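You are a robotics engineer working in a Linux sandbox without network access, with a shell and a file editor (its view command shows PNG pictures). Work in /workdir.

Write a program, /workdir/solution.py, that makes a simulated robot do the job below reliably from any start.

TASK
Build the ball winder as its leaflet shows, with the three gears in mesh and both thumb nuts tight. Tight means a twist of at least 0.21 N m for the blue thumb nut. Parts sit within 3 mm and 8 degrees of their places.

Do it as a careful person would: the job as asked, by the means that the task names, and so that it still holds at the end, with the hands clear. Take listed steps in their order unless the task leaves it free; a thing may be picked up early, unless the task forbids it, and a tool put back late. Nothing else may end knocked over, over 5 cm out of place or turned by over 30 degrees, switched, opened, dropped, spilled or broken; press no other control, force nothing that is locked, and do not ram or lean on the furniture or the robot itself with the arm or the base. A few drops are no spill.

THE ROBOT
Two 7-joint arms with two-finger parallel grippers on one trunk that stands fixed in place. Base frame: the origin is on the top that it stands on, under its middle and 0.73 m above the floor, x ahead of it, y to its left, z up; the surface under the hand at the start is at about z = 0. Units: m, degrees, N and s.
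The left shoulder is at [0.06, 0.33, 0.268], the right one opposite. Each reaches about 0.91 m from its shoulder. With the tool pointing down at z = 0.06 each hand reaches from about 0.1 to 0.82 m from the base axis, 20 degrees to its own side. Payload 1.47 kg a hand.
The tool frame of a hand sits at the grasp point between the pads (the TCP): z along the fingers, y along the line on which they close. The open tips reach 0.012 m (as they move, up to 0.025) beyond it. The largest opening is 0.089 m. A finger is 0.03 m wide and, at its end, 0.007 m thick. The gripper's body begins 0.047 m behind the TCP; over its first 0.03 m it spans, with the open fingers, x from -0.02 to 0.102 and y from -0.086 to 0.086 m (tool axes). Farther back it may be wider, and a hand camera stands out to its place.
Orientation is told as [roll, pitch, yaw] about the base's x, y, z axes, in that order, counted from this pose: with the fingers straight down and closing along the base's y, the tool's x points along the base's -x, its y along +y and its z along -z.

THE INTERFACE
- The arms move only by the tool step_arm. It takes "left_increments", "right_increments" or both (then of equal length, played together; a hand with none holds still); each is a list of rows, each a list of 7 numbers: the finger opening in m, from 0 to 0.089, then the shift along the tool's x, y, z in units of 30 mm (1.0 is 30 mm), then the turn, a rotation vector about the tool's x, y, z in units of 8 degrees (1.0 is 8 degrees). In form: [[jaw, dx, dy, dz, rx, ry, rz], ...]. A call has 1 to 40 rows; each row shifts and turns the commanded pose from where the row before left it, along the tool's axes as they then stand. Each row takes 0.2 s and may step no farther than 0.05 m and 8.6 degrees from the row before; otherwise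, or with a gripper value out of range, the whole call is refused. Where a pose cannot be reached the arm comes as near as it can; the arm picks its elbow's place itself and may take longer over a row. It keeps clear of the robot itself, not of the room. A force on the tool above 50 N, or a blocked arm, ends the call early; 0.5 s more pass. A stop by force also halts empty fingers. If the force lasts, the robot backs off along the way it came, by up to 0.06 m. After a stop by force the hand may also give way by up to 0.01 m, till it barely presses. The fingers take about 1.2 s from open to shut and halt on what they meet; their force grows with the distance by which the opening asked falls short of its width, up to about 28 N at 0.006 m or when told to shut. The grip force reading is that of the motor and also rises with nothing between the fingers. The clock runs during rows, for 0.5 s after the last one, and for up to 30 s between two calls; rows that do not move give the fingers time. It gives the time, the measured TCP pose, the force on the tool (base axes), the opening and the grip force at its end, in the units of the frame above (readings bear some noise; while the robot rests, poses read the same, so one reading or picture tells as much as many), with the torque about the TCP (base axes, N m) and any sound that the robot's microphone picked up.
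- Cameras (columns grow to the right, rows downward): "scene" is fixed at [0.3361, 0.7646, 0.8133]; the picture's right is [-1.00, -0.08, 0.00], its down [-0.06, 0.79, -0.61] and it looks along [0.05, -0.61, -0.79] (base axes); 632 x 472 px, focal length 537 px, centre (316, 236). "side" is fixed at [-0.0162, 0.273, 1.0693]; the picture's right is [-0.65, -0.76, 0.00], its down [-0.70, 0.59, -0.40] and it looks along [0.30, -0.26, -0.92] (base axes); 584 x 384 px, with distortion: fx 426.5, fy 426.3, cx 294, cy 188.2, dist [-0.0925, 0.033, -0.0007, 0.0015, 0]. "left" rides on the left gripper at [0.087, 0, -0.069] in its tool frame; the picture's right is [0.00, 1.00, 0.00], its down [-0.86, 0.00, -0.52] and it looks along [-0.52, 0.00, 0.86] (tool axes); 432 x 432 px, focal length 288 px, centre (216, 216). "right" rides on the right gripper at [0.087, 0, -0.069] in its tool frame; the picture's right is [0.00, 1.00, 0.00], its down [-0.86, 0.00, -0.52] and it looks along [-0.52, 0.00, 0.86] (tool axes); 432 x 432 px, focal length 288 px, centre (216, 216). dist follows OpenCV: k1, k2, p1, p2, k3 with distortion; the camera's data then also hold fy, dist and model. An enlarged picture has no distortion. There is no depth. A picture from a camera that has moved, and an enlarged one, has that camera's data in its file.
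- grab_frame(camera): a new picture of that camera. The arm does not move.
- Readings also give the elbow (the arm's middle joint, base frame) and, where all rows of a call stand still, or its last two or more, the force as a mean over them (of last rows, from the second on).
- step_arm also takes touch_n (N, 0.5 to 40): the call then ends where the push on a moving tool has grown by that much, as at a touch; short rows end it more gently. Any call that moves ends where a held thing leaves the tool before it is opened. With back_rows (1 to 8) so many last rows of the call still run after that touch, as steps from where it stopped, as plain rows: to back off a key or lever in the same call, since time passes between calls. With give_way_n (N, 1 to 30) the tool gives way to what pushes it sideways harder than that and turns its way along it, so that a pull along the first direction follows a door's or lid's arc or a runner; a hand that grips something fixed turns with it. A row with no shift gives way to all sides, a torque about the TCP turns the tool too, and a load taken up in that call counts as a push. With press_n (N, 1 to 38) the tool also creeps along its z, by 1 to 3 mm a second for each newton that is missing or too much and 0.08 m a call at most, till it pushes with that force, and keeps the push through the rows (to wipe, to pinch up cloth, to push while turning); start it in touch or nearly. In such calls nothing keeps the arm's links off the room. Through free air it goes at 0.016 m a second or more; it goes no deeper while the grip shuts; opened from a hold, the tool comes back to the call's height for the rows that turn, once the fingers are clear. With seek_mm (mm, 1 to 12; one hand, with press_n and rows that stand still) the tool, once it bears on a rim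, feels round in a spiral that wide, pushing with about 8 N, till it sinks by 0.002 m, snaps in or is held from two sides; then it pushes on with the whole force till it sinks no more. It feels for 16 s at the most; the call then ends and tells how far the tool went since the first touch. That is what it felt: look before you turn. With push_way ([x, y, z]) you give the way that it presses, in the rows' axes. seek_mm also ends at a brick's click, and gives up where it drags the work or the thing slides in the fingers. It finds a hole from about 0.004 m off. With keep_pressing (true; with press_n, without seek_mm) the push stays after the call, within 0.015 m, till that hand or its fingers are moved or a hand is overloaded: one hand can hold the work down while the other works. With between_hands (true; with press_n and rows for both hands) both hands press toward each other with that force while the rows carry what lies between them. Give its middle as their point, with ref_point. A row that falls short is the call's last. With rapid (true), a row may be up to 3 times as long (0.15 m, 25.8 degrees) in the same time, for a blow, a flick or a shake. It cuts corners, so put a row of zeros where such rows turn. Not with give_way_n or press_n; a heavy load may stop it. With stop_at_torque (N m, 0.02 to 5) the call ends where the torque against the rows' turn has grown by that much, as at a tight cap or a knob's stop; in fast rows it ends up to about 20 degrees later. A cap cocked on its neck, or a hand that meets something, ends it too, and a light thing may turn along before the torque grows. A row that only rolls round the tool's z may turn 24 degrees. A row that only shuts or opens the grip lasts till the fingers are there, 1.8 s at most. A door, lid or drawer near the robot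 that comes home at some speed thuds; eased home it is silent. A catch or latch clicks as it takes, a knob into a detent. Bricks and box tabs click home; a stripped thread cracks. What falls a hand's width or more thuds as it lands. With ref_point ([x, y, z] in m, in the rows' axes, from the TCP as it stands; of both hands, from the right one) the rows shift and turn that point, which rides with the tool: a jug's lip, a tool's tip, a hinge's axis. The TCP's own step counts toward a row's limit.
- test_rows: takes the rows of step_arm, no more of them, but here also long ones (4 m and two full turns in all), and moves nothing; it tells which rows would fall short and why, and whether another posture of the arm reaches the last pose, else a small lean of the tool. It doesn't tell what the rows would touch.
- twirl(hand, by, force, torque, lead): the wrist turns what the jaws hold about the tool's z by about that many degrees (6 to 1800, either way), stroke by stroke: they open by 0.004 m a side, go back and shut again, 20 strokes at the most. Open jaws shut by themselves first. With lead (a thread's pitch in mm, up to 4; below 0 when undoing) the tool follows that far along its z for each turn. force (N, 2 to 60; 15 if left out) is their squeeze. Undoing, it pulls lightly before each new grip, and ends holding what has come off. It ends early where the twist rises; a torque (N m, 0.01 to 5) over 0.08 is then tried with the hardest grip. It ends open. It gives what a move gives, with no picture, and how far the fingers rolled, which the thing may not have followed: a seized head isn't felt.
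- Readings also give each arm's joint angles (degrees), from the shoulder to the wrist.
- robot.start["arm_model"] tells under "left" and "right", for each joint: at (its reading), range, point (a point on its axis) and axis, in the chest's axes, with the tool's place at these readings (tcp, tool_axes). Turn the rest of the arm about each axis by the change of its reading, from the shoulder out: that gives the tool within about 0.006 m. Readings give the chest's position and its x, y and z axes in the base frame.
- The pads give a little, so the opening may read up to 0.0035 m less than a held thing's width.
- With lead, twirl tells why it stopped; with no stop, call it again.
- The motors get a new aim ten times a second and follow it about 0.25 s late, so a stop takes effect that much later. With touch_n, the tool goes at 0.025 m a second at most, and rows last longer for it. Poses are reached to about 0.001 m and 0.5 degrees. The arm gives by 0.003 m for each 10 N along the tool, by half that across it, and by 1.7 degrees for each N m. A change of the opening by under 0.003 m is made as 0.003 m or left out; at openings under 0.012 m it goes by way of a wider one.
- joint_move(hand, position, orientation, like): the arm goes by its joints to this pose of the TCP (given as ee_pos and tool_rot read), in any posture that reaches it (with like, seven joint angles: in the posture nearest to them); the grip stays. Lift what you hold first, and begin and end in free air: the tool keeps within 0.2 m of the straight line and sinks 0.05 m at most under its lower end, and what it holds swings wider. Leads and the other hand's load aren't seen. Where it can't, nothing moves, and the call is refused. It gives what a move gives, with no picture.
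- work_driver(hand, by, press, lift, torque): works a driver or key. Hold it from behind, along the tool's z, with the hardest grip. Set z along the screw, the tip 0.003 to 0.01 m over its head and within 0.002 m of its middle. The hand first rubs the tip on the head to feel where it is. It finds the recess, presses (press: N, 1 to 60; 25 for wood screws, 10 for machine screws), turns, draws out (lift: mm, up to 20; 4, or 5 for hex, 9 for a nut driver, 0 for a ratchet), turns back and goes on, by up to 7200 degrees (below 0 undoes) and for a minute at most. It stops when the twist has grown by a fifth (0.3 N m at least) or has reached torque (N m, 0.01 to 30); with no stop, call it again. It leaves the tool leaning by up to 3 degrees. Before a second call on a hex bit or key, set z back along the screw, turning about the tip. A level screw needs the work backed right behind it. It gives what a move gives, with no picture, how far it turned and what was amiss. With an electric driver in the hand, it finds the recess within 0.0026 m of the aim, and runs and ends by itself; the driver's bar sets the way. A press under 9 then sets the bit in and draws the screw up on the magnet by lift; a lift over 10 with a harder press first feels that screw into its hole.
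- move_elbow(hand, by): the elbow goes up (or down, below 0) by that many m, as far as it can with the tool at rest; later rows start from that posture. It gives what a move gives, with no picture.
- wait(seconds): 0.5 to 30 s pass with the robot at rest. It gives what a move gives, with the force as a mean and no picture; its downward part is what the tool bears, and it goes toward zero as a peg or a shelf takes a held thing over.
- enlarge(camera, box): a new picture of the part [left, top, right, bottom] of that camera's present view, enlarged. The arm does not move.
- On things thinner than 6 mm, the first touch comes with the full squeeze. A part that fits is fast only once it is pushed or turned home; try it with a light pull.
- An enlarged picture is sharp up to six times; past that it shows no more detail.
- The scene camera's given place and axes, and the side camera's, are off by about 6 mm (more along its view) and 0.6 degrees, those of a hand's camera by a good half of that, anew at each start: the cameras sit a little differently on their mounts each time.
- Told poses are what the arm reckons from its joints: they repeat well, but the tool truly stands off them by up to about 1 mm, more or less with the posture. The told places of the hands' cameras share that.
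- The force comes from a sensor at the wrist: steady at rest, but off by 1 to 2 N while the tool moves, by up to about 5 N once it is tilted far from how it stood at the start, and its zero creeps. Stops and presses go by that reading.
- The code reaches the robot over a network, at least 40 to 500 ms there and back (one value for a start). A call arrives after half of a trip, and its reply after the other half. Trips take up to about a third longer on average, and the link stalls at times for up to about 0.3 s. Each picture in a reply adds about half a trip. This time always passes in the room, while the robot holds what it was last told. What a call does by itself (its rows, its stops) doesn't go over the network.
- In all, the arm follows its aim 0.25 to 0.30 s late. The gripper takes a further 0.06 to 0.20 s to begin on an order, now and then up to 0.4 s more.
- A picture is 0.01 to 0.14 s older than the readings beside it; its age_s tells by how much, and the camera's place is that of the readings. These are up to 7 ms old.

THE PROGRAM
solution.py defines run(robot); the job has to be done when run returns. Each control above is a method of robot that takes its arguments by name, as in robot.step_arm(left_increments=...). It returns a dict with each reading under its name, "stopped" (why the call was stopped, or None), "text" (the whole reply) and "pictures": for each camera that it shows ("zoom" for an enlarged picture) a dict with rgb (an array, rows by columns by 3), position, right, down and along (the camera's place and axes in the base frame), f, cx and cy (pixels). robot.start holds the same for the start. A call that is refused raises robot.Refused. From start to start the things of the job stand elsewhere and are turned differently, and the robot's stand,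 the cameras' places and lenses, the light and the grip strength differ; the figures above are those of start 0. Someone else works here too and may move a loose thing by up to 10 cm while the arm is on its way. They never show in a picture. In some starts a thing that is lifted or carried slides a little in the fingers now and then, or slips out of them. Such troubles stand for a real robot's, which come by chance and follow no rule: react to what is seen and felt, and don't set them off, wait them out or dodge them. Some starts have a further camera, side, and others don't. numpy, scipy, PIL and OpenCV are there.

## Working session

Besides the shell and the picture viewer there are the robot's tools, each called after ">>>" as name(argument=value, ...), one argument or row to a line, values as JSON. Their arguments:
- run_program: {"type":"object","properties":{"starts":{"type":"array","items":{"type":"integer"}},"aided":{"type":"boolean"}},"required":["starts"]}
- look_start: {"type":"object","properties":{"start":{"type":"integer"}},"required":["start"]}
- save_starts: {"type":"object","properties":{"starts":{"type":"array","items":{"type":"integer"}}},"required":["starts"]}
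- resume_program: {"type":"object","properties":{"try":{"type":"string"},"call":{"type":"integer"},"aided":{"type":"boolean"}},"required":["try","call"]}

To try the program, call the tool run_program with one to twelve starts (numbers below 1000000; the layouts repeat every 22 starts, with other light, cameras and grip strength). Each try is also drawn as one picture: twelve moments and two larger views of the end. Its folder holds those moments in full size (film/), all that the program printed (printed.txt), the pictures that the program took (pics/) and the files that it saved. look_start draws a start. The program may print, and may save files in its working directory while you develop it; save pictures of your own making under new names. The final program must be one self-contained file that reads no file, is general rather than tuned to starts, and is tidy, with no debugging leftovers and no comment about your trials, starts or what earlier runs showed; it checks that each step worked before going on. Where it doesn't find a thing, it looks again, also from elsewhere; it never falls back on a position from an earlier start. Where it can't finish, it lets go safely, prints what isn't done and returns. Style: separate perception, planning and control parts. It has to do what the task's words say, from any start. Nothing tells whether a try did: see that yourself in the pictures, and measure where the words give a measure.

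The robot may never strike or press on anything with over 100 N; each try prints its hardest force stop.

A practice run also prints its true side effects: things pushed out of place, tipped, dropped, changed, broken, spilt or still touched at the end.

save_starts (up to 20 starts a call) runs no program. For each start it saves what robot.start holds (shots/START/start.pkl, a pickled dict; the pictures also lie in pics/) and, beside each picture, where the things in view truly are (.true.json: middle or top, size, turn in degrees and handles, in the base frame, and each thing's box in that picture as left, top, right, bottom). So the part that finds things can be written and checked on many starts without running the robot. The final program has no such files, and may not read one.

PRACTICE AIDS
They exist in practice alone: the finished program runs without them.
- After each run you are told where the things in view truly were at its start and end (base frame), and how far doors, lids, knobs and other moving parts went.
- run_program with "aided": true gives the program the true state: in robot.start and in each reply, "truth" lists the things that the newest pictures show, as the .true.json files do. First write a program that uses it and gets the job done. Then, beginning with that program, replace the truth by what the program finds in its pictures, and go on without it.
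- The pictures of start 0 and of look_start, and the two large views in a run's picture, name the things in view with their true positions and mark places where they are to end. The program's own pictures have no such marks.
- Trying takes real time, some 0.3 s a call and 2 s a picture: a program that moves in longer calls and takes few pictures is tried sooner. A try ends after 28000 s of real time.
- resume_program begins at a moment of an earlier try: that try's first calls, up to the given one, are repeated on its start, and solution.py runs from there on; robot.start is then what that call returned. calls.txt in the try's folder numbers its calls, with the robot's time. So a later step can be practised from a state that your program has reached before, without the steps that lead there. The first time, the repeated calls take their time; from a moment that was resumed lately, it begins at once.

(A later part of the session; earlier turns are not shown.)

```bash
cd /workdir/dev; ls -la . src; wc -l src/*.py; cat build.py; cat load.py; cat src/00_head.py src/10_shapes.py
```

```text
.:
total 12224
drwxr-xr-x 3 agent agent     4096 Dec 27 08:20 .
drwxr-xr-x 8 agent agent     4096 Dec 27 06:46 ..
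-rw-r--r-- 1 agent agent     4193 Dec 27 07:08 ba.py
-rw-r--r-- 1 agent agent      293 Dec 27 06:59 build.py
-rw-r--r-- 1 agent agent     8005 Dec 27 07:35 cal.pkl
-rw-r--r-- 1 agent agent 12341609 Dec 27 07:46 col.pkl
-rw-r--r-- 1 agent agent     2738 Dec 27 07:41 dbg.py
-rw-r--r-- 1 agent agent     1047 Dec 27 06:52 gv.py
-rw-r--r-- 1 agent agent     1089 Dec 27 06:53 kin_test.py
-rw-r--r-- 1 agent agent     1985 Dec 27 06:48 lib0.py
-rw-r--r-- 1 agent agent      221 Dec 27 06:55 load.py
-rw-r--r-- 1 agent agent      702 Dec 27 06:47 m.py
-rw-r--r-- 1 agent agent      639 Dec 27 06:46 mont.py
-rw-r--r-- 1 agent agent      619 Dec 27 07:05 mount0.pkl
-rw-r--r-- 1 agent agent      653 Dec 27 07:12 mount1.pkl
-rw-r--r-- 1 agent agent      177 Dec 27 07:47 par.sh
-rw-r--r-- 1 agent agent     3288 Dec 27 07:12 parts_fn.py
drwxr-xr-x 2 agent agent     4096 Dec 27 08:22 src
-rw-r--r-- 1 agent agent      579 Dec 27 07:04 t1.py
-rw-r--r-- 1 agent agent     2436 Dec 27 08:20 t10.py
-rw-r--r-- 1 agent agent      469 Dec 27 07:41 t11.py
-rw-r--r-- 1 agent agent      714 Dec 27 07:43 t12.py
-rw-r--r-- 1 agent agent     1261 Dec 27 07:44 t13.py
-rw-r--r-- 1 agent agent     1684 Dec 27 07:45 t14.py
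-rw-r--r-- 1 agent agent     1002 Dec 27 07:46 t15.py
-rw-r--r-- 1 agent agent     1225 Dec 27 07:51 t16.py
-rw-r--r-- 1 agent agent     1038 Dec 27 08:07 t17.py
-rw-r--r-- 1 agent agent      529 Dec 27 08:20 t18.py
-rw-r--r-- 1 agent agent      973 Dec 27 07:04 t2.py
-rw-r--r-- 1 agent agent      262 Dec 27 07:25 t3.py
-rw-r--r-- 1 agent agent     2215 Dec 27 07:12 t4.py
-rw-r--r-- 1 agent agent     1093 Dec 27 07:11 t5.py
-rw-r--r-- 1 agent agent     1380 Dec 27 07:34 t6.py
-rw-r--r-- 1 agent agent     1688 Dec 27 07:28 t7.py
-rw-r--r-- 1 agent agent     1605 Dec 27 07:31 t8.py
-rw-r--r-- 1 agent agent     1306 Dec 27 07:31 t9.py
-rw-r--r-- 1 agent agent      556 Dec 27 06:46 tab.py
-rw-r--r-- 1 agent agent     3737 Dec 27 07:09 x_c2.py
-rw-r--r-- 1 agent agent     4112 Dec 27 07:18 x_c3.py
-rw-r--r-- 1 agent agent     3808 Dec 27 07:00 x_collect.py

src:
total 112
drwxr-xr-x 2 agent agent  4096 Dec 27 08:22 .
drwxr-xr-x 3 agent agent  4096 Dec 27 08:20 ..
-rw-r--r-- 1 agent agent  2520 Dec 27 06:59 00_head.py
-rw-r--r-- 1 agent agent  6328 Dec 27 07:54 10_shapes.py
-rw-r--r-- 1 agent agent  9500 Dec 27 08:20 12_kit.py
-rw-r--r-- 1 agent agent 11634 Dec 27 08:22 20_view.py
-rw-r--r-- 1 agent agent  4572 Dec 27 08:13 24_fit.py
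-rw-r--r-- 1 agent agent 11059 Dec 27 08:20 30_find.py
-rw-r--r-- 1 agent agent  2773 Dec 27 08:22 32_bench.py
-rw-r--r-- 1 agent agent  5887 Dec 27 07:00 50_arm.py
-rw-r--r-- 1 agent agent  4984 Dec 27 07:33 52_clear.py
-rw-r--r-- 1 agent agent  6224 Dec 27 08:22 54_route.py
-rw-r--r-- 1 agent agent  9890 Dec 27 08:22 56_grips.py
-rw-r--r-- 1 agent agent  2828 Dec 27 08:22 58_seats.py
-rw-r--r-- 1 agent agent  3931 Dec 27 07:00 70_hand.py
   94 src/00_head.py
  146 src/10_shapes.py
  170 src/12_kit.py
  251 src/20_view.py
   90 src/24_fit.py
  218 src/30_find.py
   71 src/32_bench.py
  115 src/50_arm.py
  116 src/52_clear.py
  134 src/54_route.py
  219 src/56_grips.py
   58 src/58_seats.py
  100 src/70_hand.py
 1782 total
import glob,sys,os
upto=os.environ.get('UPTO','99')
s=''.join(open(f).read() for f in sorted(glob.glob('/workdir/dev/src/*.py')) if os.path.basename(f)[:2]<=upto)
for extra in sys.argv[1:]: s+='\n\n'+open(extra).read()
compile(s,'solution.py','exec')
open('/workdir/solution.py','w').write(s)
import glob,pickle,sys,os,json,time
def load(g,upto=None):
    for f in sorted(glob.glob('/workdir/dev/src/*.py')):
        if upto and os.path.basename(f)[:2]>upto: break
        exec(compile(open(f).read(),f,'exec'),g)
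"""Build the ball winder from its kit with the two-arm robot.

The file is laid out in five parts:

  KIT         the shapes of the parts and where they sit on the base
  PERCEPTION  finding and measuring things in the hand cameras' pictures
  PLANNING    arm kinematics, clearances, choice of grips and viewpoints
  CONTROL     moving the hands, gripping, setting in, screwing
  JOB         the leaflet's steps, each one checked before the next

Lengths are in metres and angles in degrees.  A pose is a 4 x 4 matrix in the
robot's base frame unless its name says otherwise.
"""
import functools
import itertools
from dataclasses import dataclass, field

import cv2
import numpy as np
from scipy.spatial import ConvexHull
from scipy.spatial.transform import Rotation

MM = 0.001
EX, EY, EZ = np.eye(3)
HANDS = ("left", "right")


def unit(v):
    v = np.asarray(v, float)
    return v / np.maximum(np.linalg.norm(v, axis=-1, keepdims=True), 1e-12)


def rotation(rotvec):
    """Rotation matrix of a rotation vector in radians."""
    return cv2.Rodrigues(np.asarray(rotvec, float))[0]


def rotvec(matrix):
    return Rotation.from_matrix(matrix).as_rotvec()


def turn(axis, degrees):
    return rotation(unit(axis) * np.radians(degrees))


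def swing(a, b):
    """The shortest rotation that takes direction a to direction b."""
    axis = np.cross(unit(a), unit(b))
    if np.linalg.norm(axis) < 1e-9:
        axis = np.cross(a, EX if abs(unit(a)[0]) < 0.9 else EY)
    return turn(axis, angle_between(a, b))


def angle_between(a, b):
    return float(np.degrees(np.arccos(np.clip(unit(a) @ unit(b), -1, 1))))


def heading(v):
    return float(np.degrees(np.arctan2(v[1], v[0])))


def wrap(degrees, period=360.0):
    return (degrees + period / 2) % period - period / 2


def make_pose(position=(0, 0, 0), matrix=np.eye(3)):
    pose = np.eye(4)
    pose[:3, :3], pose[:3, 3] = matrix, position
    return pose


def inverse(pose):
    return make_pose(-pose[:3, :3].T @ pose[:3, 3], pose[:3, :3].T)


def apply(pose, points):
    return np.asarray(points, float) @ pose[:3, :3].T + pose[:3, 3]


def shifted(pose, shift):
    return make_pose(pose[:3, 3] + shift, pose[:3, :3])


def turned(pose, matrix, pivot):
    return make_pose(pivot + matrix @ (pose[:3, 3] - pivot), matrix @ pose[:3, :3])


def spun(pose, degrees):
    """The pose turned about its own z axis."""
    return pose @ make_pose(matrix=turn(EZ, degrees))


def distance(a, b):
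    return float(np.linalg.norm(np.asarray(a) - np.asarray(b)))


# =============================================================================
# KIT
# =============================================================================

def ring(radius, z, count=48):
    a = np.arange(count) * 2 * np.pi / count
    return np.stack([radius * np.cos(a), radius * np.sin(a), np.full(count, z)], 1)


def lathe(*profile, count=48):
    """Corners of a convex turned solid; the profile is (z, radius) pairs in mm."""
    return np.vstack([ring(r, z, count) for z, r in profile]) * MM


def prism(outline, bottom, top):
    """Corners of an upright convex prism; sizes in mm."""
    return np.array([(x, y, z) for x, y in outline for z in (bottom, top)], float) * MM


def box(xs, ys, zs):
    return prism(list(itertools.product(xs, ys)), *zs)


def circle(radius, z):
    return ring(radius, z) * MM


def mouth(radius):
    """The rim of a bore in a part's underside."""
    return circle(radius, 0)[::-1]


def rectangle(half_x, half_y, z):
    return np.array([(half_x, half_y, z), (-half_x, half_y, z),
                     (-half_x, -half_y, z), (half_x, -half_y, z)]) * MM


class Shape:
    """A union of convex solids, with the rims of its holes drawn on them.

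    Each rim is a closed polygon that runs anticlockwise seen from outside.
    """

    def __init__(self, solids, rims=(), spacing=1.5 * MM):
        self.solids = [np.asarray(s, float) for s in solids]
        hulls = [ConvexHull(s) for s in self.solids]
        planes = [h.equations[np.unique(h.equations.round(5) + 0.0, axis=0, return_index=True)[1]]
                  for h in hulls]
        self.planes = np.vstack(planes)
        self.first_plane = np.cumsum([0] + [len(p) for p in planes[:-1]])
        self.corners = np.vstack(self.solids)
        self.low, self.high = self.corners.min(0), self.corners.max(0)
        self.middle = (self.low + self.high) / 2
        self.reach = np.linalg.norm(self.corners - self.middle, axis=1).max()
        edges = [self._hull_edges(h) for h in hulls] + [self._rim_edges(r) for r in rims]
        self._sample_edges(*(np.concatenate(e) for e in zip(*edges)), spacing)

    @staticmethod
    def _hull_edges(hull):
        face, corner = np.nonzero(hull.neighbors > np.arange(len(hull.neighbors))[:, None])
        left, right = hull.equations[face, :3], hull.equations[hull.neighbors[face, corner], :3]
        start = hull.points[hull.simplices[face, (corner + 1) % 3]]
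        end = hull.points[hull.simplices[face, (corner + 2) % 3]]
        bent = (left * right).sum(1) < 0.9999
        return start[bent], end[bent], left[bent], right[bent]

    @staticmethod
    def _rim_edges(rim):
        normal = np.tile(unit(np.cross(rim[1] - rim[0], rim[2] - rim[1])), (len(rim), 1))
        return rim, np.roll(rim, -1, axis=0), normal, normal

    def _sample_edges(self, start, end, left, right, spacing):
        length = np.linalg.norm(end - start, axis=1)
        count = np.ceil(length / spacing + 0.0137).astype(int)
        edge = np.repeat(np.arange(len(count)), count)
        along = (np.concatenate([np.arange(n) for n in count]) + 0.5) / count[edge]
        points = start[edge] + along[:, None] * (end - start)[edge]
        left, right = left[edge], right[edge]
        bend = (left * right).sum(1)
        is_rim = bend > 0.99999
        buried = np.zeros(len(points), bool)
        for out, into in ((left, right), (right, left)):
            slide = unit(out - into * bend[:, None])
            buried |= self.depth(points + 0.1 * MM * slide - 0.002 * MM * into) > 0
        keep = is_rim | ~buried
        self.points, self.left, self.right = points[keep], left[keep], right[keep]
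        self.tangents = unit(end - start)[edge][keep]
        self.lengths = (length / count)[edge][keep]
        self.sharp = (is_rim | (bend < np.cos(np.radians(25))))[keep]

    def depth(self, points):
        """How far inside the shape each point lies; below zero outside."""
        heights = points @ self.planes[:, :3].T + self.planes[:, 3]
        return -np.maximum.reduceat(heights, self.first_plane, axis=1).min(1)

    def may_hide(self, eye, centre, radius):
        """A quick test of whether the shape can stand between the eye and a ball."""
        shares = np.linspace(0, 1, 40)
        sight = eye + shares[:, None] * (centre - eye)
        return bool((self.depth(sight) > -radius * shares - distance(eye, centre) / 78).any())

    def crossings(self, eye, points, margin):
        """Whether the shape lies before, and whether behind, each point seen from the eye."""
        normals = self.planes[:, :3].T.astype(np.float32)
        room = -(eye @ normals + self.planes[:, 3] - margin).astype(np.float32)
        rate = (points - eye).astype(np.float32) @ normals
        at = room / np.where(np.abs(rate) < 1e-12, 1e-12, rate)
        enter = np.maximum.reduceat(np.where(rate < 0, at, 0), self.first_plane, axis=1)
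        leave = np.minimum.reduceat(np.where(rate < 0, 9, at), self.first_plane, axis=1)
        hit = enter < leave
        return (hit & (enter < 1)).any(1), (hit & (leave > 1)).any(1)

    def visible_edges(self, eye):
        """The edge samples seen from the eye, and for each whether it is on the outline."""
        sight = eye - self.points
        left, right = (self.left * sight).sum(1) > 0, (self.right * sight).sum(1) > 0
        index = np.flatnonzero((left != right) | (left & right & self.sharp))
        before, behind = self.crossings(eye, self.points[index], -0.04 * MM)
        outline = (left != right)[index] & ~behind
        return index[~before], outline[~before]


@dataclass
class Block:
    """A box, or a cylinder about its z axis, that the robot has to keep clear of."""
    pose: np.ndarray
    half: tuple
    round: bool = False
    padding: float = 0.0

    def at(self, pose, padding=0.0):
        return Block(pose @ self.pose, self.half, self.round, self.padding + padding)


def slab(xs, ys, zs):
    """A box between these limits in mm."""
    limits = np.array([xs, ys, zs]) * MM
    return Block(make_pose(limits.mean(1)), tuple(np.ptp(limits, axis=1) / 2))


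def drum(radius, bottom, top, x=0.0, y=0.0):
    """An upright cylinder; sizes in mm."""
    centre = np.array([x, y, (bottom + top) / 2]) * MM
    return Block(make_pose(centre), (radius * MM, radius * MM, (top - bottom) / 2 * MM), True)
```

```bash
cd /workdir/dev; cat src/12_kit.py src/20_view.py
```

```text
def moved(corners, x=0.0, y=0.0, z=0.0):
    return corners + np.array([x, y, z]) * MM


def toothed_disc(teeth):
    """A gear's body: module 4, 12 mm thick, with a tooth on its x axis."""
    pitch = 2.0 * teeth
    flank = [(pitch - 6.5, 2.9), (pitch - 4.45, 2.91), (pitch - 0.4, 2.58), (pitch + 3.3, 0.95)]
    tooth = prism(flank + [(x, -y) for x, y in flank], 0.4, 12)
    return ([lathe((0.4, pitch - 4.45), (12, pitch - 4.45))]
            + [tooth @ turn(EZ, 360 * k / teeth).T for k in range(teeth)])


def wire_eye(z, radius, wire, pieces=12):
    """An upright ring of round wire, as a chain of convex pieces."""
    section = moved(ring(wire, 0, 16) * MM, radius)
    return [moved(np.vstack([section @ turn(EY, 360 * (k + end) / pieces).T for end in (0, 1)]), z=z)
            for k in range(pieces)]


@dataclass(frozen=True)
class Hold:
    """A stretch of a part's z axis where the fingers may close on it; sizes in mm."""
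    bottom: float
    top: float
    width: float
    azimuths: tuple = tuple(range(0, 360, 15))   # of the tool's x axis; the pads close across it


@dataclass(eq=False)
class Kind:
    """A sort of part.  Its z axis points up its bore or tenon, from the end that goes on first."""
    name: str
    count: int
    colour: str
    shape: Shape
    blocks: list
    holds: list
    rests: tuple            # tilts of its z axis at which it can come to rest, likeliest first
    period: float = 0.0     # it looks the same after this turn about z; 0 if it is round
    teeth: int = 0
    marker: Shape = None    # the piece of a gear that tells one tooth from the next
    body: Shape = None      # what has the part's colour, if it also has steel pieces
    perches: tuple = (0.0,)     # heights in mm above the ground at which it may be kept

    def __post_init__(self):
        self.body = self.body or self.shape


SLANT = 25.0
PIN_ON_HEAD = make_pose([0, 0, 56 * MM], turn(EY, SLANT))
PIN_ON_CRANK = make_pose([-41 * MM, 0, 12 * MM])
SQUARE = (0, 90, 180, 270)

BUSH = Kind("brass bush", 3, "brass",
            Shape([lathe((0, 12.4), (0.6, 13), (3.4, 13), (4, 12.4)),
                   lathe((4, 7), (29.4, 7), (30, 6.4))], [circle(4.2, 30), mouth(4.9)]),
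            [drum(13, 0, 4), drum(7, 4, 30)], [Hold(5, 29.4, 14)], (0, 24, 102, 180))
CRANK_PIN = moved(lathe((12, 3), (50.8, 3), (52, 1.8)), -41)
CRANK_GEAR = Kind("crank gear", 1, "red",
                  Shape(toothed_disc(28) + [lathe((12, 16), (24.8, 16)), CRANK_PIN], [circle(7.3, 24.8)]),
                  [drum(59.4, 0, 12), drum(16, 12, 25), drum(3, 12, 52, x=-41)],
                  [Hold(12, 24.8, 32)], (0, 8, 160), 360, 28, Shape([CRANK_PIN]))
IDLER = Kind("idler gear", 1, "white",
             Shape(toothed_disc(14) + [lathe((12, 14), (24.8, 14))], [circle(7.3, 24.8)]),
             [drum(31.4, 0, 12), drum(14, 12, 25)], [Hold(12, 24.8, 28)],
             (0, 15, 180, 90), 360 / 14, 14)
SQUARE_HUB = np.vstack([box((-12, 12), (-12, 12), (12, 26.2)), rectangle(10.5, 10.5, 27.7)])
SPOOL_GEAR = Kind("spool gear", 1, "black",
                  Shape(toothed_disc(12) + [SQUARE_HUB], [circle(7.25, 27.7)]),
                  [drum(27.4, 0, 12), slab((-12, 12), (-12, 12), (12, 28))],
                  [Hold(12, 26.2, 24, SQUARE)], (0, 17, 180, 90), 90, 12, Shape([SQUARE_HUB]))
WASHER = Kind("washer", 2, "steel",
              Shape([lathe((0, 12.4), (0.6, 13), (2.4, 13), (3, 12.4))], [circle(4.45, 3)]),
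              [drum(13, 0, 3)], [Hold(-3, 3, 26)], (0, 20), perches=(8.0, 0.0))
NUT = Kind("thumb nut", 2, "blue",
           Shape([lathe((0, 8), (5.8, 8)), lathe((5.8, 14.5), (19.3, 14.5), (20.6, 12.5), (21.5, 9))],
                 [mouth(4.6)]),
           [drum(8, 0, 6), drum(15, 6, 21.5)], [Hold(3, 19.3, 29)], (0, 20, 42, 90, 180))
CRANK_GRIP = Kind("crank grip", 1, "brown",
                  Shape([lathe((0, 7.9), (12.5, 7.9)), lathe((12.5, 11), (50, 11), (55, 7))], [mouth(4)]),
                  [drum(8, 0, 12.5), drum(11, 12.5, 55)], [Hold(12.5, 50, 22)], (0, 90))
HEAD_BLOCK = np.vstack([rectangle(18.9, 18.9, 0.3),
                        apply(PIN_ON_HEAD, rectangle(18.9 / np.cos(np.radians(SLANT)), 18.9, 0))])
HEAD = Kind("spool head", 1, "wood",
            Shape([HEAD_BLOCK, apply(PIN_ON_HEAD, lathe((-1, 4), (56.2, 4), (57.7, 2.5)))]),
            [slab((-19, 19), (-19, 19), (0, 50)), slab((-21, 21), (-19, 19), (-14, 0)).at(PIN_ON_HEAD),
             drum(4, 0, 58).at(PIN_ON_HEAD)],
            [Hold(0, 56, 38, (0, 180)), Hold(0, 47, 38, (90, 270))], (0, 15, 90), 360,
            body=Shape([HEAD_BLOCK]))
DISC = Kind("spool disc", 1, "red",
            Shape([lathe((0, 40), (4.2, 40), count=64), lathe((4.2, 11), (19.6, 11))], [circle(4.25, 19.6)]),
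            [drum(40, 0, 4.5), drum(11, 4.5, 20)], [Hold(4.5, 19.6, 22)], (0, 11, 152, 180))
SPOOL = Kind("winding spool", 1, "cream",
             Shape([lathe((0, 16.05), (40.5, 16.05), (71.8, 14.6), (77, 11))], [mouth(5)]),
             [drum(16, 0, 77)], [Hold(0, 44, 32)], (0, 90, 180))
GUIDE_FOOT = box((-7.7, 7.7), (-5.5, 5.5), (15, 44.3))
GUIDE = Kind("yarn guide", 1, "black",
             Shape([box((-6, 6), (-4, 4), (0, 15)), GUIDE_FOOT, lathe((44.3, 2), (120, 2), count=24)]
                   + wire_eye(128, 8, 1.3)),
             [slab((-14, 14), (-12, 12), (0, 15)), slab((-8, 8), (-6, 6), (15, 45)),
              drum(2, 45, 120), slab((-10, 10), (-2, 2), (118, 138))],
             [Hold(15, 44, 16, (90, 270))], (0, 92), 180, body=Shape([GUIDE_FOOT]), perches=(2.0,))
POST_BODY = [lathe((15, 8), (18.3, 8), (22.9, 5.7)), lathe((22.9, 5.7), (35, 5.7)),
             lathe((35, 5.7), (39, 8), (49, 8), (51, 6))]
POST = Kind("tension post", 2, "green", Shape([lathe((0, 3.2), (0.8, 4), (15, 4))] + POST_BODY),
            [drum(4, 0, 15), drum(8, 15, 51)], [Hold(39, 49, 16)], (0, 90, 180), body=Shape(POST_BODY))
STAND = Kind("wooden stand", 2, "wood",
             Shape([box((-11.7, 11.7), (-11.7, 11.7), (0, 16.8))], [circle(4.6, 16.8)]),
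             [slab((-12, 12), (-12, 12), (0, 17))], [], (0,), 90)
KINDS = (CRANK_GEAR, DISC, IDLER, SPOOL_GEAR, WASHER, NUT, BUSH, HEAD, SPOOL, CRANK_GRIP, POST, STAND, GUIDE)

# The base's frame: the middle of the board's top, y along the board toward the crank.
CRANK_AXLE, IDLER_AXLE, SPOOL_AXLE = (10.05, 71.85, 46.4), (10.05, -12.9, 46.4), (10.05, -65.7, 29.2)
AXLES = (CRANK_AXLE, IDLER_AXLE, SPOOL_AXLE)    # x, y and height in mm
POST_HOLES, GUIDE_HOLE = ((-52, -40), (-52, -82)), (-46, -126)
CLEATS = ([((70.5 * side, 78.4 * side), (-87.2, 87.2), (-20, -12.8)) for side in (1, -1)]
          + [((-42.1, 42.1), (145.5 * side, 153.4 * side), (-20, -12.8)) for side in (1, -1)])
BASE_SHAPE = Shape(
    [box((-69.9, 69.9), (-144.9, 144.9), (-19.5, 0))] + [box(*cleat) for cleat in CLEATS]
    + [moved(lathe((0, 3.95), (top - 1, 3.95), (top, 2.95)), x, y) for x, y, top in AXLES],
    [moved(circle(4.4, 0), *hole) for hole in POST_HOLES] + [moved(rectangle(4.4, 6.4, 0), *GUIDE_HOLE)],
    spacing=3 * MM)
BASE_BLOCKS = ([slab((-70, 70), (-145, 145), (-20, 0))] + [slab(*cleat) for cleat in CLEATS]
               + [drum(4, 0, top, x, y) for x, y, top in AXLES])
TABLE_LEVEL, MAT_LEVEL, BOARD_LEVEL = 0.0, 9.3 * MM, 29.2 * MM

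# How widely each material's tint scatters, and its colours from shade to full light.
MATERIALS = {
    "mat": (0.018, (54, 80, 74), (85, 127, 120), (110, 162, 154)),
    "table": (0.016, (110, 90, 60), (209, 184, 139), (248, 232, 182), (255, 255, 212)),
    "board": (0.016, (177, 152, 106), (236, 217, 161), (255, 255, 205)),
    "wood": (0.035, (78, 58, 30), (135, 101, 56), (215, 168, 104)),
    "cream": (0.022, (81, 78, 60), (200, 188, 154), (250, 244, 206), (255, 255, 252)),
    "white": (0.022, (70, 71, 60), (180, 176, 158), (246, 246, 230), (255, 255, 255)),
    "steel": (0.025, (120, 116, 108), (190, 190, 184), (255, 255, 255)),
    "black": (0.04, (15, 16, 14), (46, 46, 42), (84, 83, 78)),
    "brown": (0.04, (36, 27, 18), (70, 51, 34), (132, 96, 71)),
    "red": (0.035, (90, 48, 24), (158, 94, 59), (207, 135, 95)),
    "brass": (0.07, (58, 42, 3), (123, 90, 21), (240, 215, 120)),
    "green": (0.055, (30, 56, 37), (59, 95, 63), (108, 155, 112)),
    "blue": (0.04, (24, 42, 53), (62, 97, 129), (103, 136, 168)),
}
GLOSSY = ("brass", "green", "blue", "black")
BACKDROPS = (("mat",), ("table",), ("mat", "table", "board"))

# What stands round the base, in the base's frame.
LEAFLET_SHAPE = Shape([np.array([(x, y, z) for y in (-211, 211)
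                                 for x, z in ((220, -20), (373, 245), (420, -20))]) * MM], spacing=50 * MM)
ROOM_BLOCKS = [slab((-160, 425), (-430, 430), (-60, -19.9)),
               slab((-1000, 1000), (-1000, 1000), (-200, -29.2)),
               slab((425, 1000), (-1000, 1000), (-200, 2000)),
               slab((-1000, 1000), (-1500, -610), (-200, 2000)),
               Block(make_pose([0.383, 0, 0.0625], turn(EY, 30)), (0.1, 0.212, 0.156))]
MAT_AREA = ((-0.16, 0.425), (-0.43, 0.43))
BOARD_AREA = ((-0.07, 0.07), (-0.145, 0.145))
PARTS_AREA = ((-0.3, 0.33), (-0.55, 0.57))


def beyond(area, base, points):
    """How far each point lies outside a rectangle of the base's frame; below zero inside."""
    local = apply(inverse(base), points)[..., :2]
    return np.max(np.abs(local - np.mean(area, 1)) - np.ptp(area, 1) / 2, -1)


def ground_level(base, points):
    return np.select([beyond(BOARD_AREA, base, points) < 0, beyond(MAT_AREA, base, points) < 0],
                     [BOARD_LEVEL, MAT_LEVEL], TABLE_LEVEL)


# =============================================================================
# PERCEPTION
# =============================================================================

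CAMERA_IN_TOOL = make_pose([0.087, 0, -0.069],
                           np.array([[0, 1, 0], unit([-0.8556, 0, -0.5177]),
                                     unit([-0.5177, 0, 0.8556])]).T)
TINTS = np.array([[1, -1, 0], [0, -0.8, 0.8], [0.053, 0.053, 0.053]], np.float32)
EDGE_COLOURS = np.array([[0.2, 0.35, 0.15], [0.9, -0.9, 0], [0.4, 0.4, -0.8]], np.float32)


def tints(rgb):
    """Colours as two ratios, which hardly depend on the light, and a weakly weighted brightness."""
    return np.log(np.asarray(rgb, np.float32) + 8) @ TINTS.T


@functools.cache
def colour_odds(material):
    """How likely the material is to show each colour of a 64 x 64 x 64 table."""
    scatter, *shades = MATERIALS[material]
    shades = tints(shades)
    colours = tints(np.indices((64, 64, 64)).reshape(3, -1).T * 4 + 1.5)
    misses = []
    for start, run in zip(shades, np.diff(shades, axis=0)):
        share = np.clip((colours - start) @ run / (run @ run), 0, 1)
        misses.append(((colours - start - share[:, None] * run) ** 2).sum(1))
    volume = scatter ** 2 * (distance(shades[0], shades[-1]) + 2.7 * scatter)
    return (1 + np.min(misses, axis=0) / (2 * scatter) ** 2) ** -3 / volume


@functools.cache
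def likeness_table(material):
    """From 0 to 1: how much each colour speaks for the material, before each of the BACKDROPS."""
    own = colour_odds(material) + 0.09 * colour_odds("steel") * (material in GLOSSY)
    others = np.max([colour_odds(m) for m in MATERIALS if m != material and m not in BACKDROPS[-1]], axis=0)
    rivals = [0.12 * others + sum(colour_odds(m) for m in grounds if m != material) for grounds in BACKDROPS]
    return np.array([own / (own + rival) for rival in rivals], np.float32)


@dataclass
class Optics:
    """How one camera differs from its data sheet, and the base's pose once that is known."""
    mount_error: np.ndarray = field(default_factory=lambda: np.eye(4))
    gains: np.ndarray = field(default_factory=lambda: np.ones(3))
    base: np.ndarray = None

    def balance_on_mat(self, views):
        """Set the colour gains so that the mat shows its usual tint."""
        pixels = np.vstack([view.rgb[(view.backdrop == 0) & ~view.hidden][::7] for view in views])
        cast = np.median(tints(pixels), 0) - tints(MATERIALS["mat"][2])
        self.gains = np.exp(np.linalg.solve(TINTS, -cast * [1, 1, 0]))


class View:
    """A picture together with the pose of the camera that took it.

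    The screens are (shape, pose) pairs of things that stand in the camera's way.
    """

    def __init__(self, picture, optics, screens=()):
        self.picture, self.optics = picture, optics
        self.rgb = picture["rgb"]
        self.f = picture["f"]
        self.centre = np.array([picture["cx"], picture["cy"]]) - 0.5
        self.size = np.array(self.rgb.shape[1::-1])
        axes = np.array([picture["right"], picture["down"], picture["along"]], float).T
        self.told = make_pose(picture["position"], Rotation.from_matrix(axes).as_matrix())
        self.pose = self.told @ optics.mount_error
        self.screens = [screen for screen in screens if self.may_show(*screen)]
        self._smoothed, self._likeness = {}, {}

    def renewed(self):
        """The same picture under the camera's latest calibration."""
        return View(self.picture, self.optics, self.screens)

    def may_show(self, shape, pose):
        sight = apply(pose, shape.middle) - self.eye
        half_field = angle_between(*self.rays([(0, 0), self.size])) / 2
        size = np.degrees(np.arcsin(min(1, shape.reach / np.linalg.norm(sight))))
        return size == 90 or angle_between(sight, self.rays(self.size / 2)) < half_field + size + 2

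    @property
    def eye(self):
        return self.pose[:3, 3]

    @property
    def tool(self):
        return self.told @ inverse(CAMERA_IN_TOOL)

    def project(self, points):
        local = (np.asarray(points) - self.eye) @ self.pose[:3, :3]
        return self.centre + self.f * local[..., :2] / np.maximum(local[..., 2:], 1e-3)

    def rays(self, pixels):
        flat = (np.asarray(pixels, float) - self.centre) / self.f
        return unit(np.concatenate([flat, np.ones_like(flat[..., :1])], -1) @ self.pose[:3, :3].T)

    def on_level(self, pixels, z):
        rays = self.rays(pixels)
        return self.eye + rays * (z - self.eye[2]) / np.minimum(rays[..., 2:], -1e-3)

    def inside(self, pixels, border=2):
        return ((pixels >= border) & (pixels <= self.size - 1 - border)).all(-1)

    def scale(self, point):
        """Pixels per metre at a point."""
        return self.f / max((point - self.eye) @ self.pose[:3, 2], 1e-3)

    def smoothed(self, sigma):
        """The picture as brightness and two colour differences, blurred."""
        if sigma not in self._smoothed:
            opponent = self.rgb.astype(np.float32) @ EDGE_COLOURS.T
            self._smoothed[sigma] = cv2.GaussianBlur(opponent, (0, 0), sigma)
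        return self._smoothed[sigma]

    def likeness(self, material):
        if material not in self._likeness:
            self._likeness[material] = likeness_table(material)[self.backdrop, self.colour_numbers]
        return self._likeness[material]

    def balanced(self):
        soft = cv2.GaussianBlur(self.rgb, (0, 0), 0.8)
        return np.clip(np.where(soft > 250, soft, (soft + 8.0) * self.optics.gains - 8), 0, 255)

    def colour_numbers(self):
        return self.balanced.astype(np.int32) // 4 @ np.array([4096, 64, 1], np.int32)

    def backdrop(self):
        """For each pixel, which of the BACKDROPS it shows where no part stands."""
        labels = np.full(self.rgb.shape[:2], len(BACKDROPS) - 1, np.uint8)
        if self.optics.base is not None:
            pixels = np.indices(labels.shape)[::-1].transpose(1, 2, 0)
            off_mat = beyond(MAT_AREA, self.optics.base, self.on_level(pixels, MAT_LEVEL))
            labels[off_mat < -2 * MM], labels[off_mat > 6 * MM] = 0, 1
            labels[self.mask([(BASE_SHAPE, self.optics.base)], MM)] = len(BACKDROPS) - 1
        return labels

    def mask(self, things, grow=0.0):
        """The silhouette of some (shape, pose) pairs, each grown by this many metres."""
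        mask = np.zeros(self.rgb.shape[:2], np.uint8)
        for shape, pose in things:
            if not self.may_show(shape, pose):
                continue
            rim = int(round(2 * grow * min(self.scale(apply(pose, shape.middle)), 25 * self.f)))
            for solid in shape.solids:
                corners = apply(pose, solid)
                if ((corners - self.eye) @ self.pose[:3, 2]).min() > 3 * MM:
                    paint_hull(mask, self.project(corners), rim)
        return mask > 0

    def hidden(self):
        return self.mask(self.screens, 2.5 * MM)


def paint_hull(mask, pixels, rim=0):
    hull = cv2.convexHull((np.clip(pixels, -5e4, 5e4) * 8).round().astype(np.int32))
    cv2.fillConvexPoly(mask, hull, 1, shift=3)
    if rim > 1:
        cv2.polylines(mask, [hull], True, 1, rim, shift=3)


def sample(image, pixels):
    pixels = pixels.astype(np.float32)
    return cv2.remap(image, pixels[..., 0], pixels[..., 1], cv2.INTER_LINEAR,
                     borderMode=cv2.BORDER_REPLICATE)


@dataclass
class Edges:
    """The edges of a shape that one view should show."""
    index: np.ndarray      # which of the shape's edge samples
    points: np.ndarray
    pixels: np.ndarray
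    normals: np.ndarray    # across the edge in the picture; outward on the outline
    outline: np.ndarray
    weights: np.ndarray    # length in pixels that each sample stands for


def screens_before(view, shape, pose, screens, margin=0.0):
    """Those of the view's own screens, and of the given ones, that may hide some of a shape."""
    middle = apply(pose, shape.middle)
    return [(other, place) for other, place in (*view.screens, *screens)
            if other.may_hide(*apply(inverse(place), [view.eye, middle]), shape.reach + margin)]


def expected_edges(view, shape, pose, screens):
    index, outline = shape.visible_edges(apply(inverse(pose), view.eye))
    points = apply(pose, shape.points[index])
    pixels = view.project(points)
    keep = view.inside(pixels, 3)
    for other, place in screens:
        local = inverse(place)
        keep[keep] = ~other.crossings(apply(local, view.eye), apply(local, points[keep]), 0.25 * MM)[0]
    index, outline, points, pixels = index[keep], outline[keep], points[keep], pixels[keep]
    steps = (shape.tangents[index] * shape.lengths[index, None]) @ pose[:3, :3].T
    along = view.project(points + steps) - pixels
    normals = unit(along[:, ::-1] * [1, -1])
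    outward = (shape.left[index] + shape.right[index]) @ pose[:3, :3].T
    flip = ((view.project(points + 0.1 * MM * outward) - pixels) * normals).sum(1) < 0
    normals[flip] *= -1
    return Edges(index, points, pixels, normals, outline, np.linalg.norm(along, axis=1))


def find_edges(view, edges, reach, colour=None):
    """Look across each expected edge for the real one, up to reach pixels away.

    With a colour, only the outline counts: where that material ends or, for the mat, begins.
    Returns the offsets in pixels and a confidence from 0 to 1.
    """
    step = 1.0 if reach > 5 else 0.5
    offsets = np.arange(-reach - 2 * step, reach + 2.1 * step, step)
    line = edges.pixels[:, None] + offsets[:, None] * edges.normals[:, None]
    side = (edges.normals[:, ::-1] * [1, -1])[:, None]
    image = view.smoothed(1.5 if reach > 5 else 0.9)
    before, after = sample(image, line - 1.2 * side), sample(image, line + 1.2 * side)
    colours = (before + after) / 2
    contrast = np.sqrt(60 / (colours[:, 1:-1, 0] + 25))
    across = np.linalg.norm(colours[:, 2:] - colours[:, :-2], axis=2) / (2 * step) * contrast
    lengthways = np.linalg.norm(after - before, axis=2)[:, 1:-1] / 2.4 * contrast
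    low, peak, high = across[:, :-2], across[:, 1:-1], across[:, 2:]
    strength = np.maximum(peak - 1.5 * lengthways[:, 1:-1], 0)
    quality = np.where((peak >= low) & (peak > high), strength ** 2 / (strength ** 2 + 4.0), 0)
    merit = quality * (1 + strength) ** 0.3 * np.exp(-0.5 * (offsets[2:-2] / (0.6 * reach)) ** 2)
    if colour:
        inside = (sample(view.likeness(colour), line) - 0.5) * (-1 if colour == "mat" else 1)
        gain = np.cumsum(inside, axis=1)[:, 2:-2] * step
        quality *= edges.outline[:, None] * np.exp((gain - gain.max(1, keepdims=True)) / 2.5)
        merit = quality * (1 + strength) ** 0.3
    best = merit.argmax(1)
    rows = np.arange(len(best))
    low, peak, high = low[rows, best], peak[rows, best], high[rows, best]
    fraction = np.clip(0.5 * (low - high) / np.minimum(low - 2 * peak + high, -1e-6), -0.5, 0.5)
    return offsets[2:-2][best] + fraction * step, quality[rows, best]


def edge_gradients(view, edges):
    """How each edge sample moves across its edge, in pixels, as its point moves."""
    local = (edges.points - view.eye) @ view.pose[:3, :3]
    slope = -(edges.normals * local[:, :2]).sum(1) / local[:, 2]
    return (np.column_stack([edges.normals, slope]) * view.f / local[:, 2:]) @ view.pose[:3, :3].T


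def edge_weights(edges, offsets, confidence, reach):
    agreement = 1 / (1 + (offsets / (0.35 * reach)) ** 2)
    return confidence * agreement * np.minimum(edges.weights, 12) / 12 * np.where(edges.outline, 1, 0.6)
```

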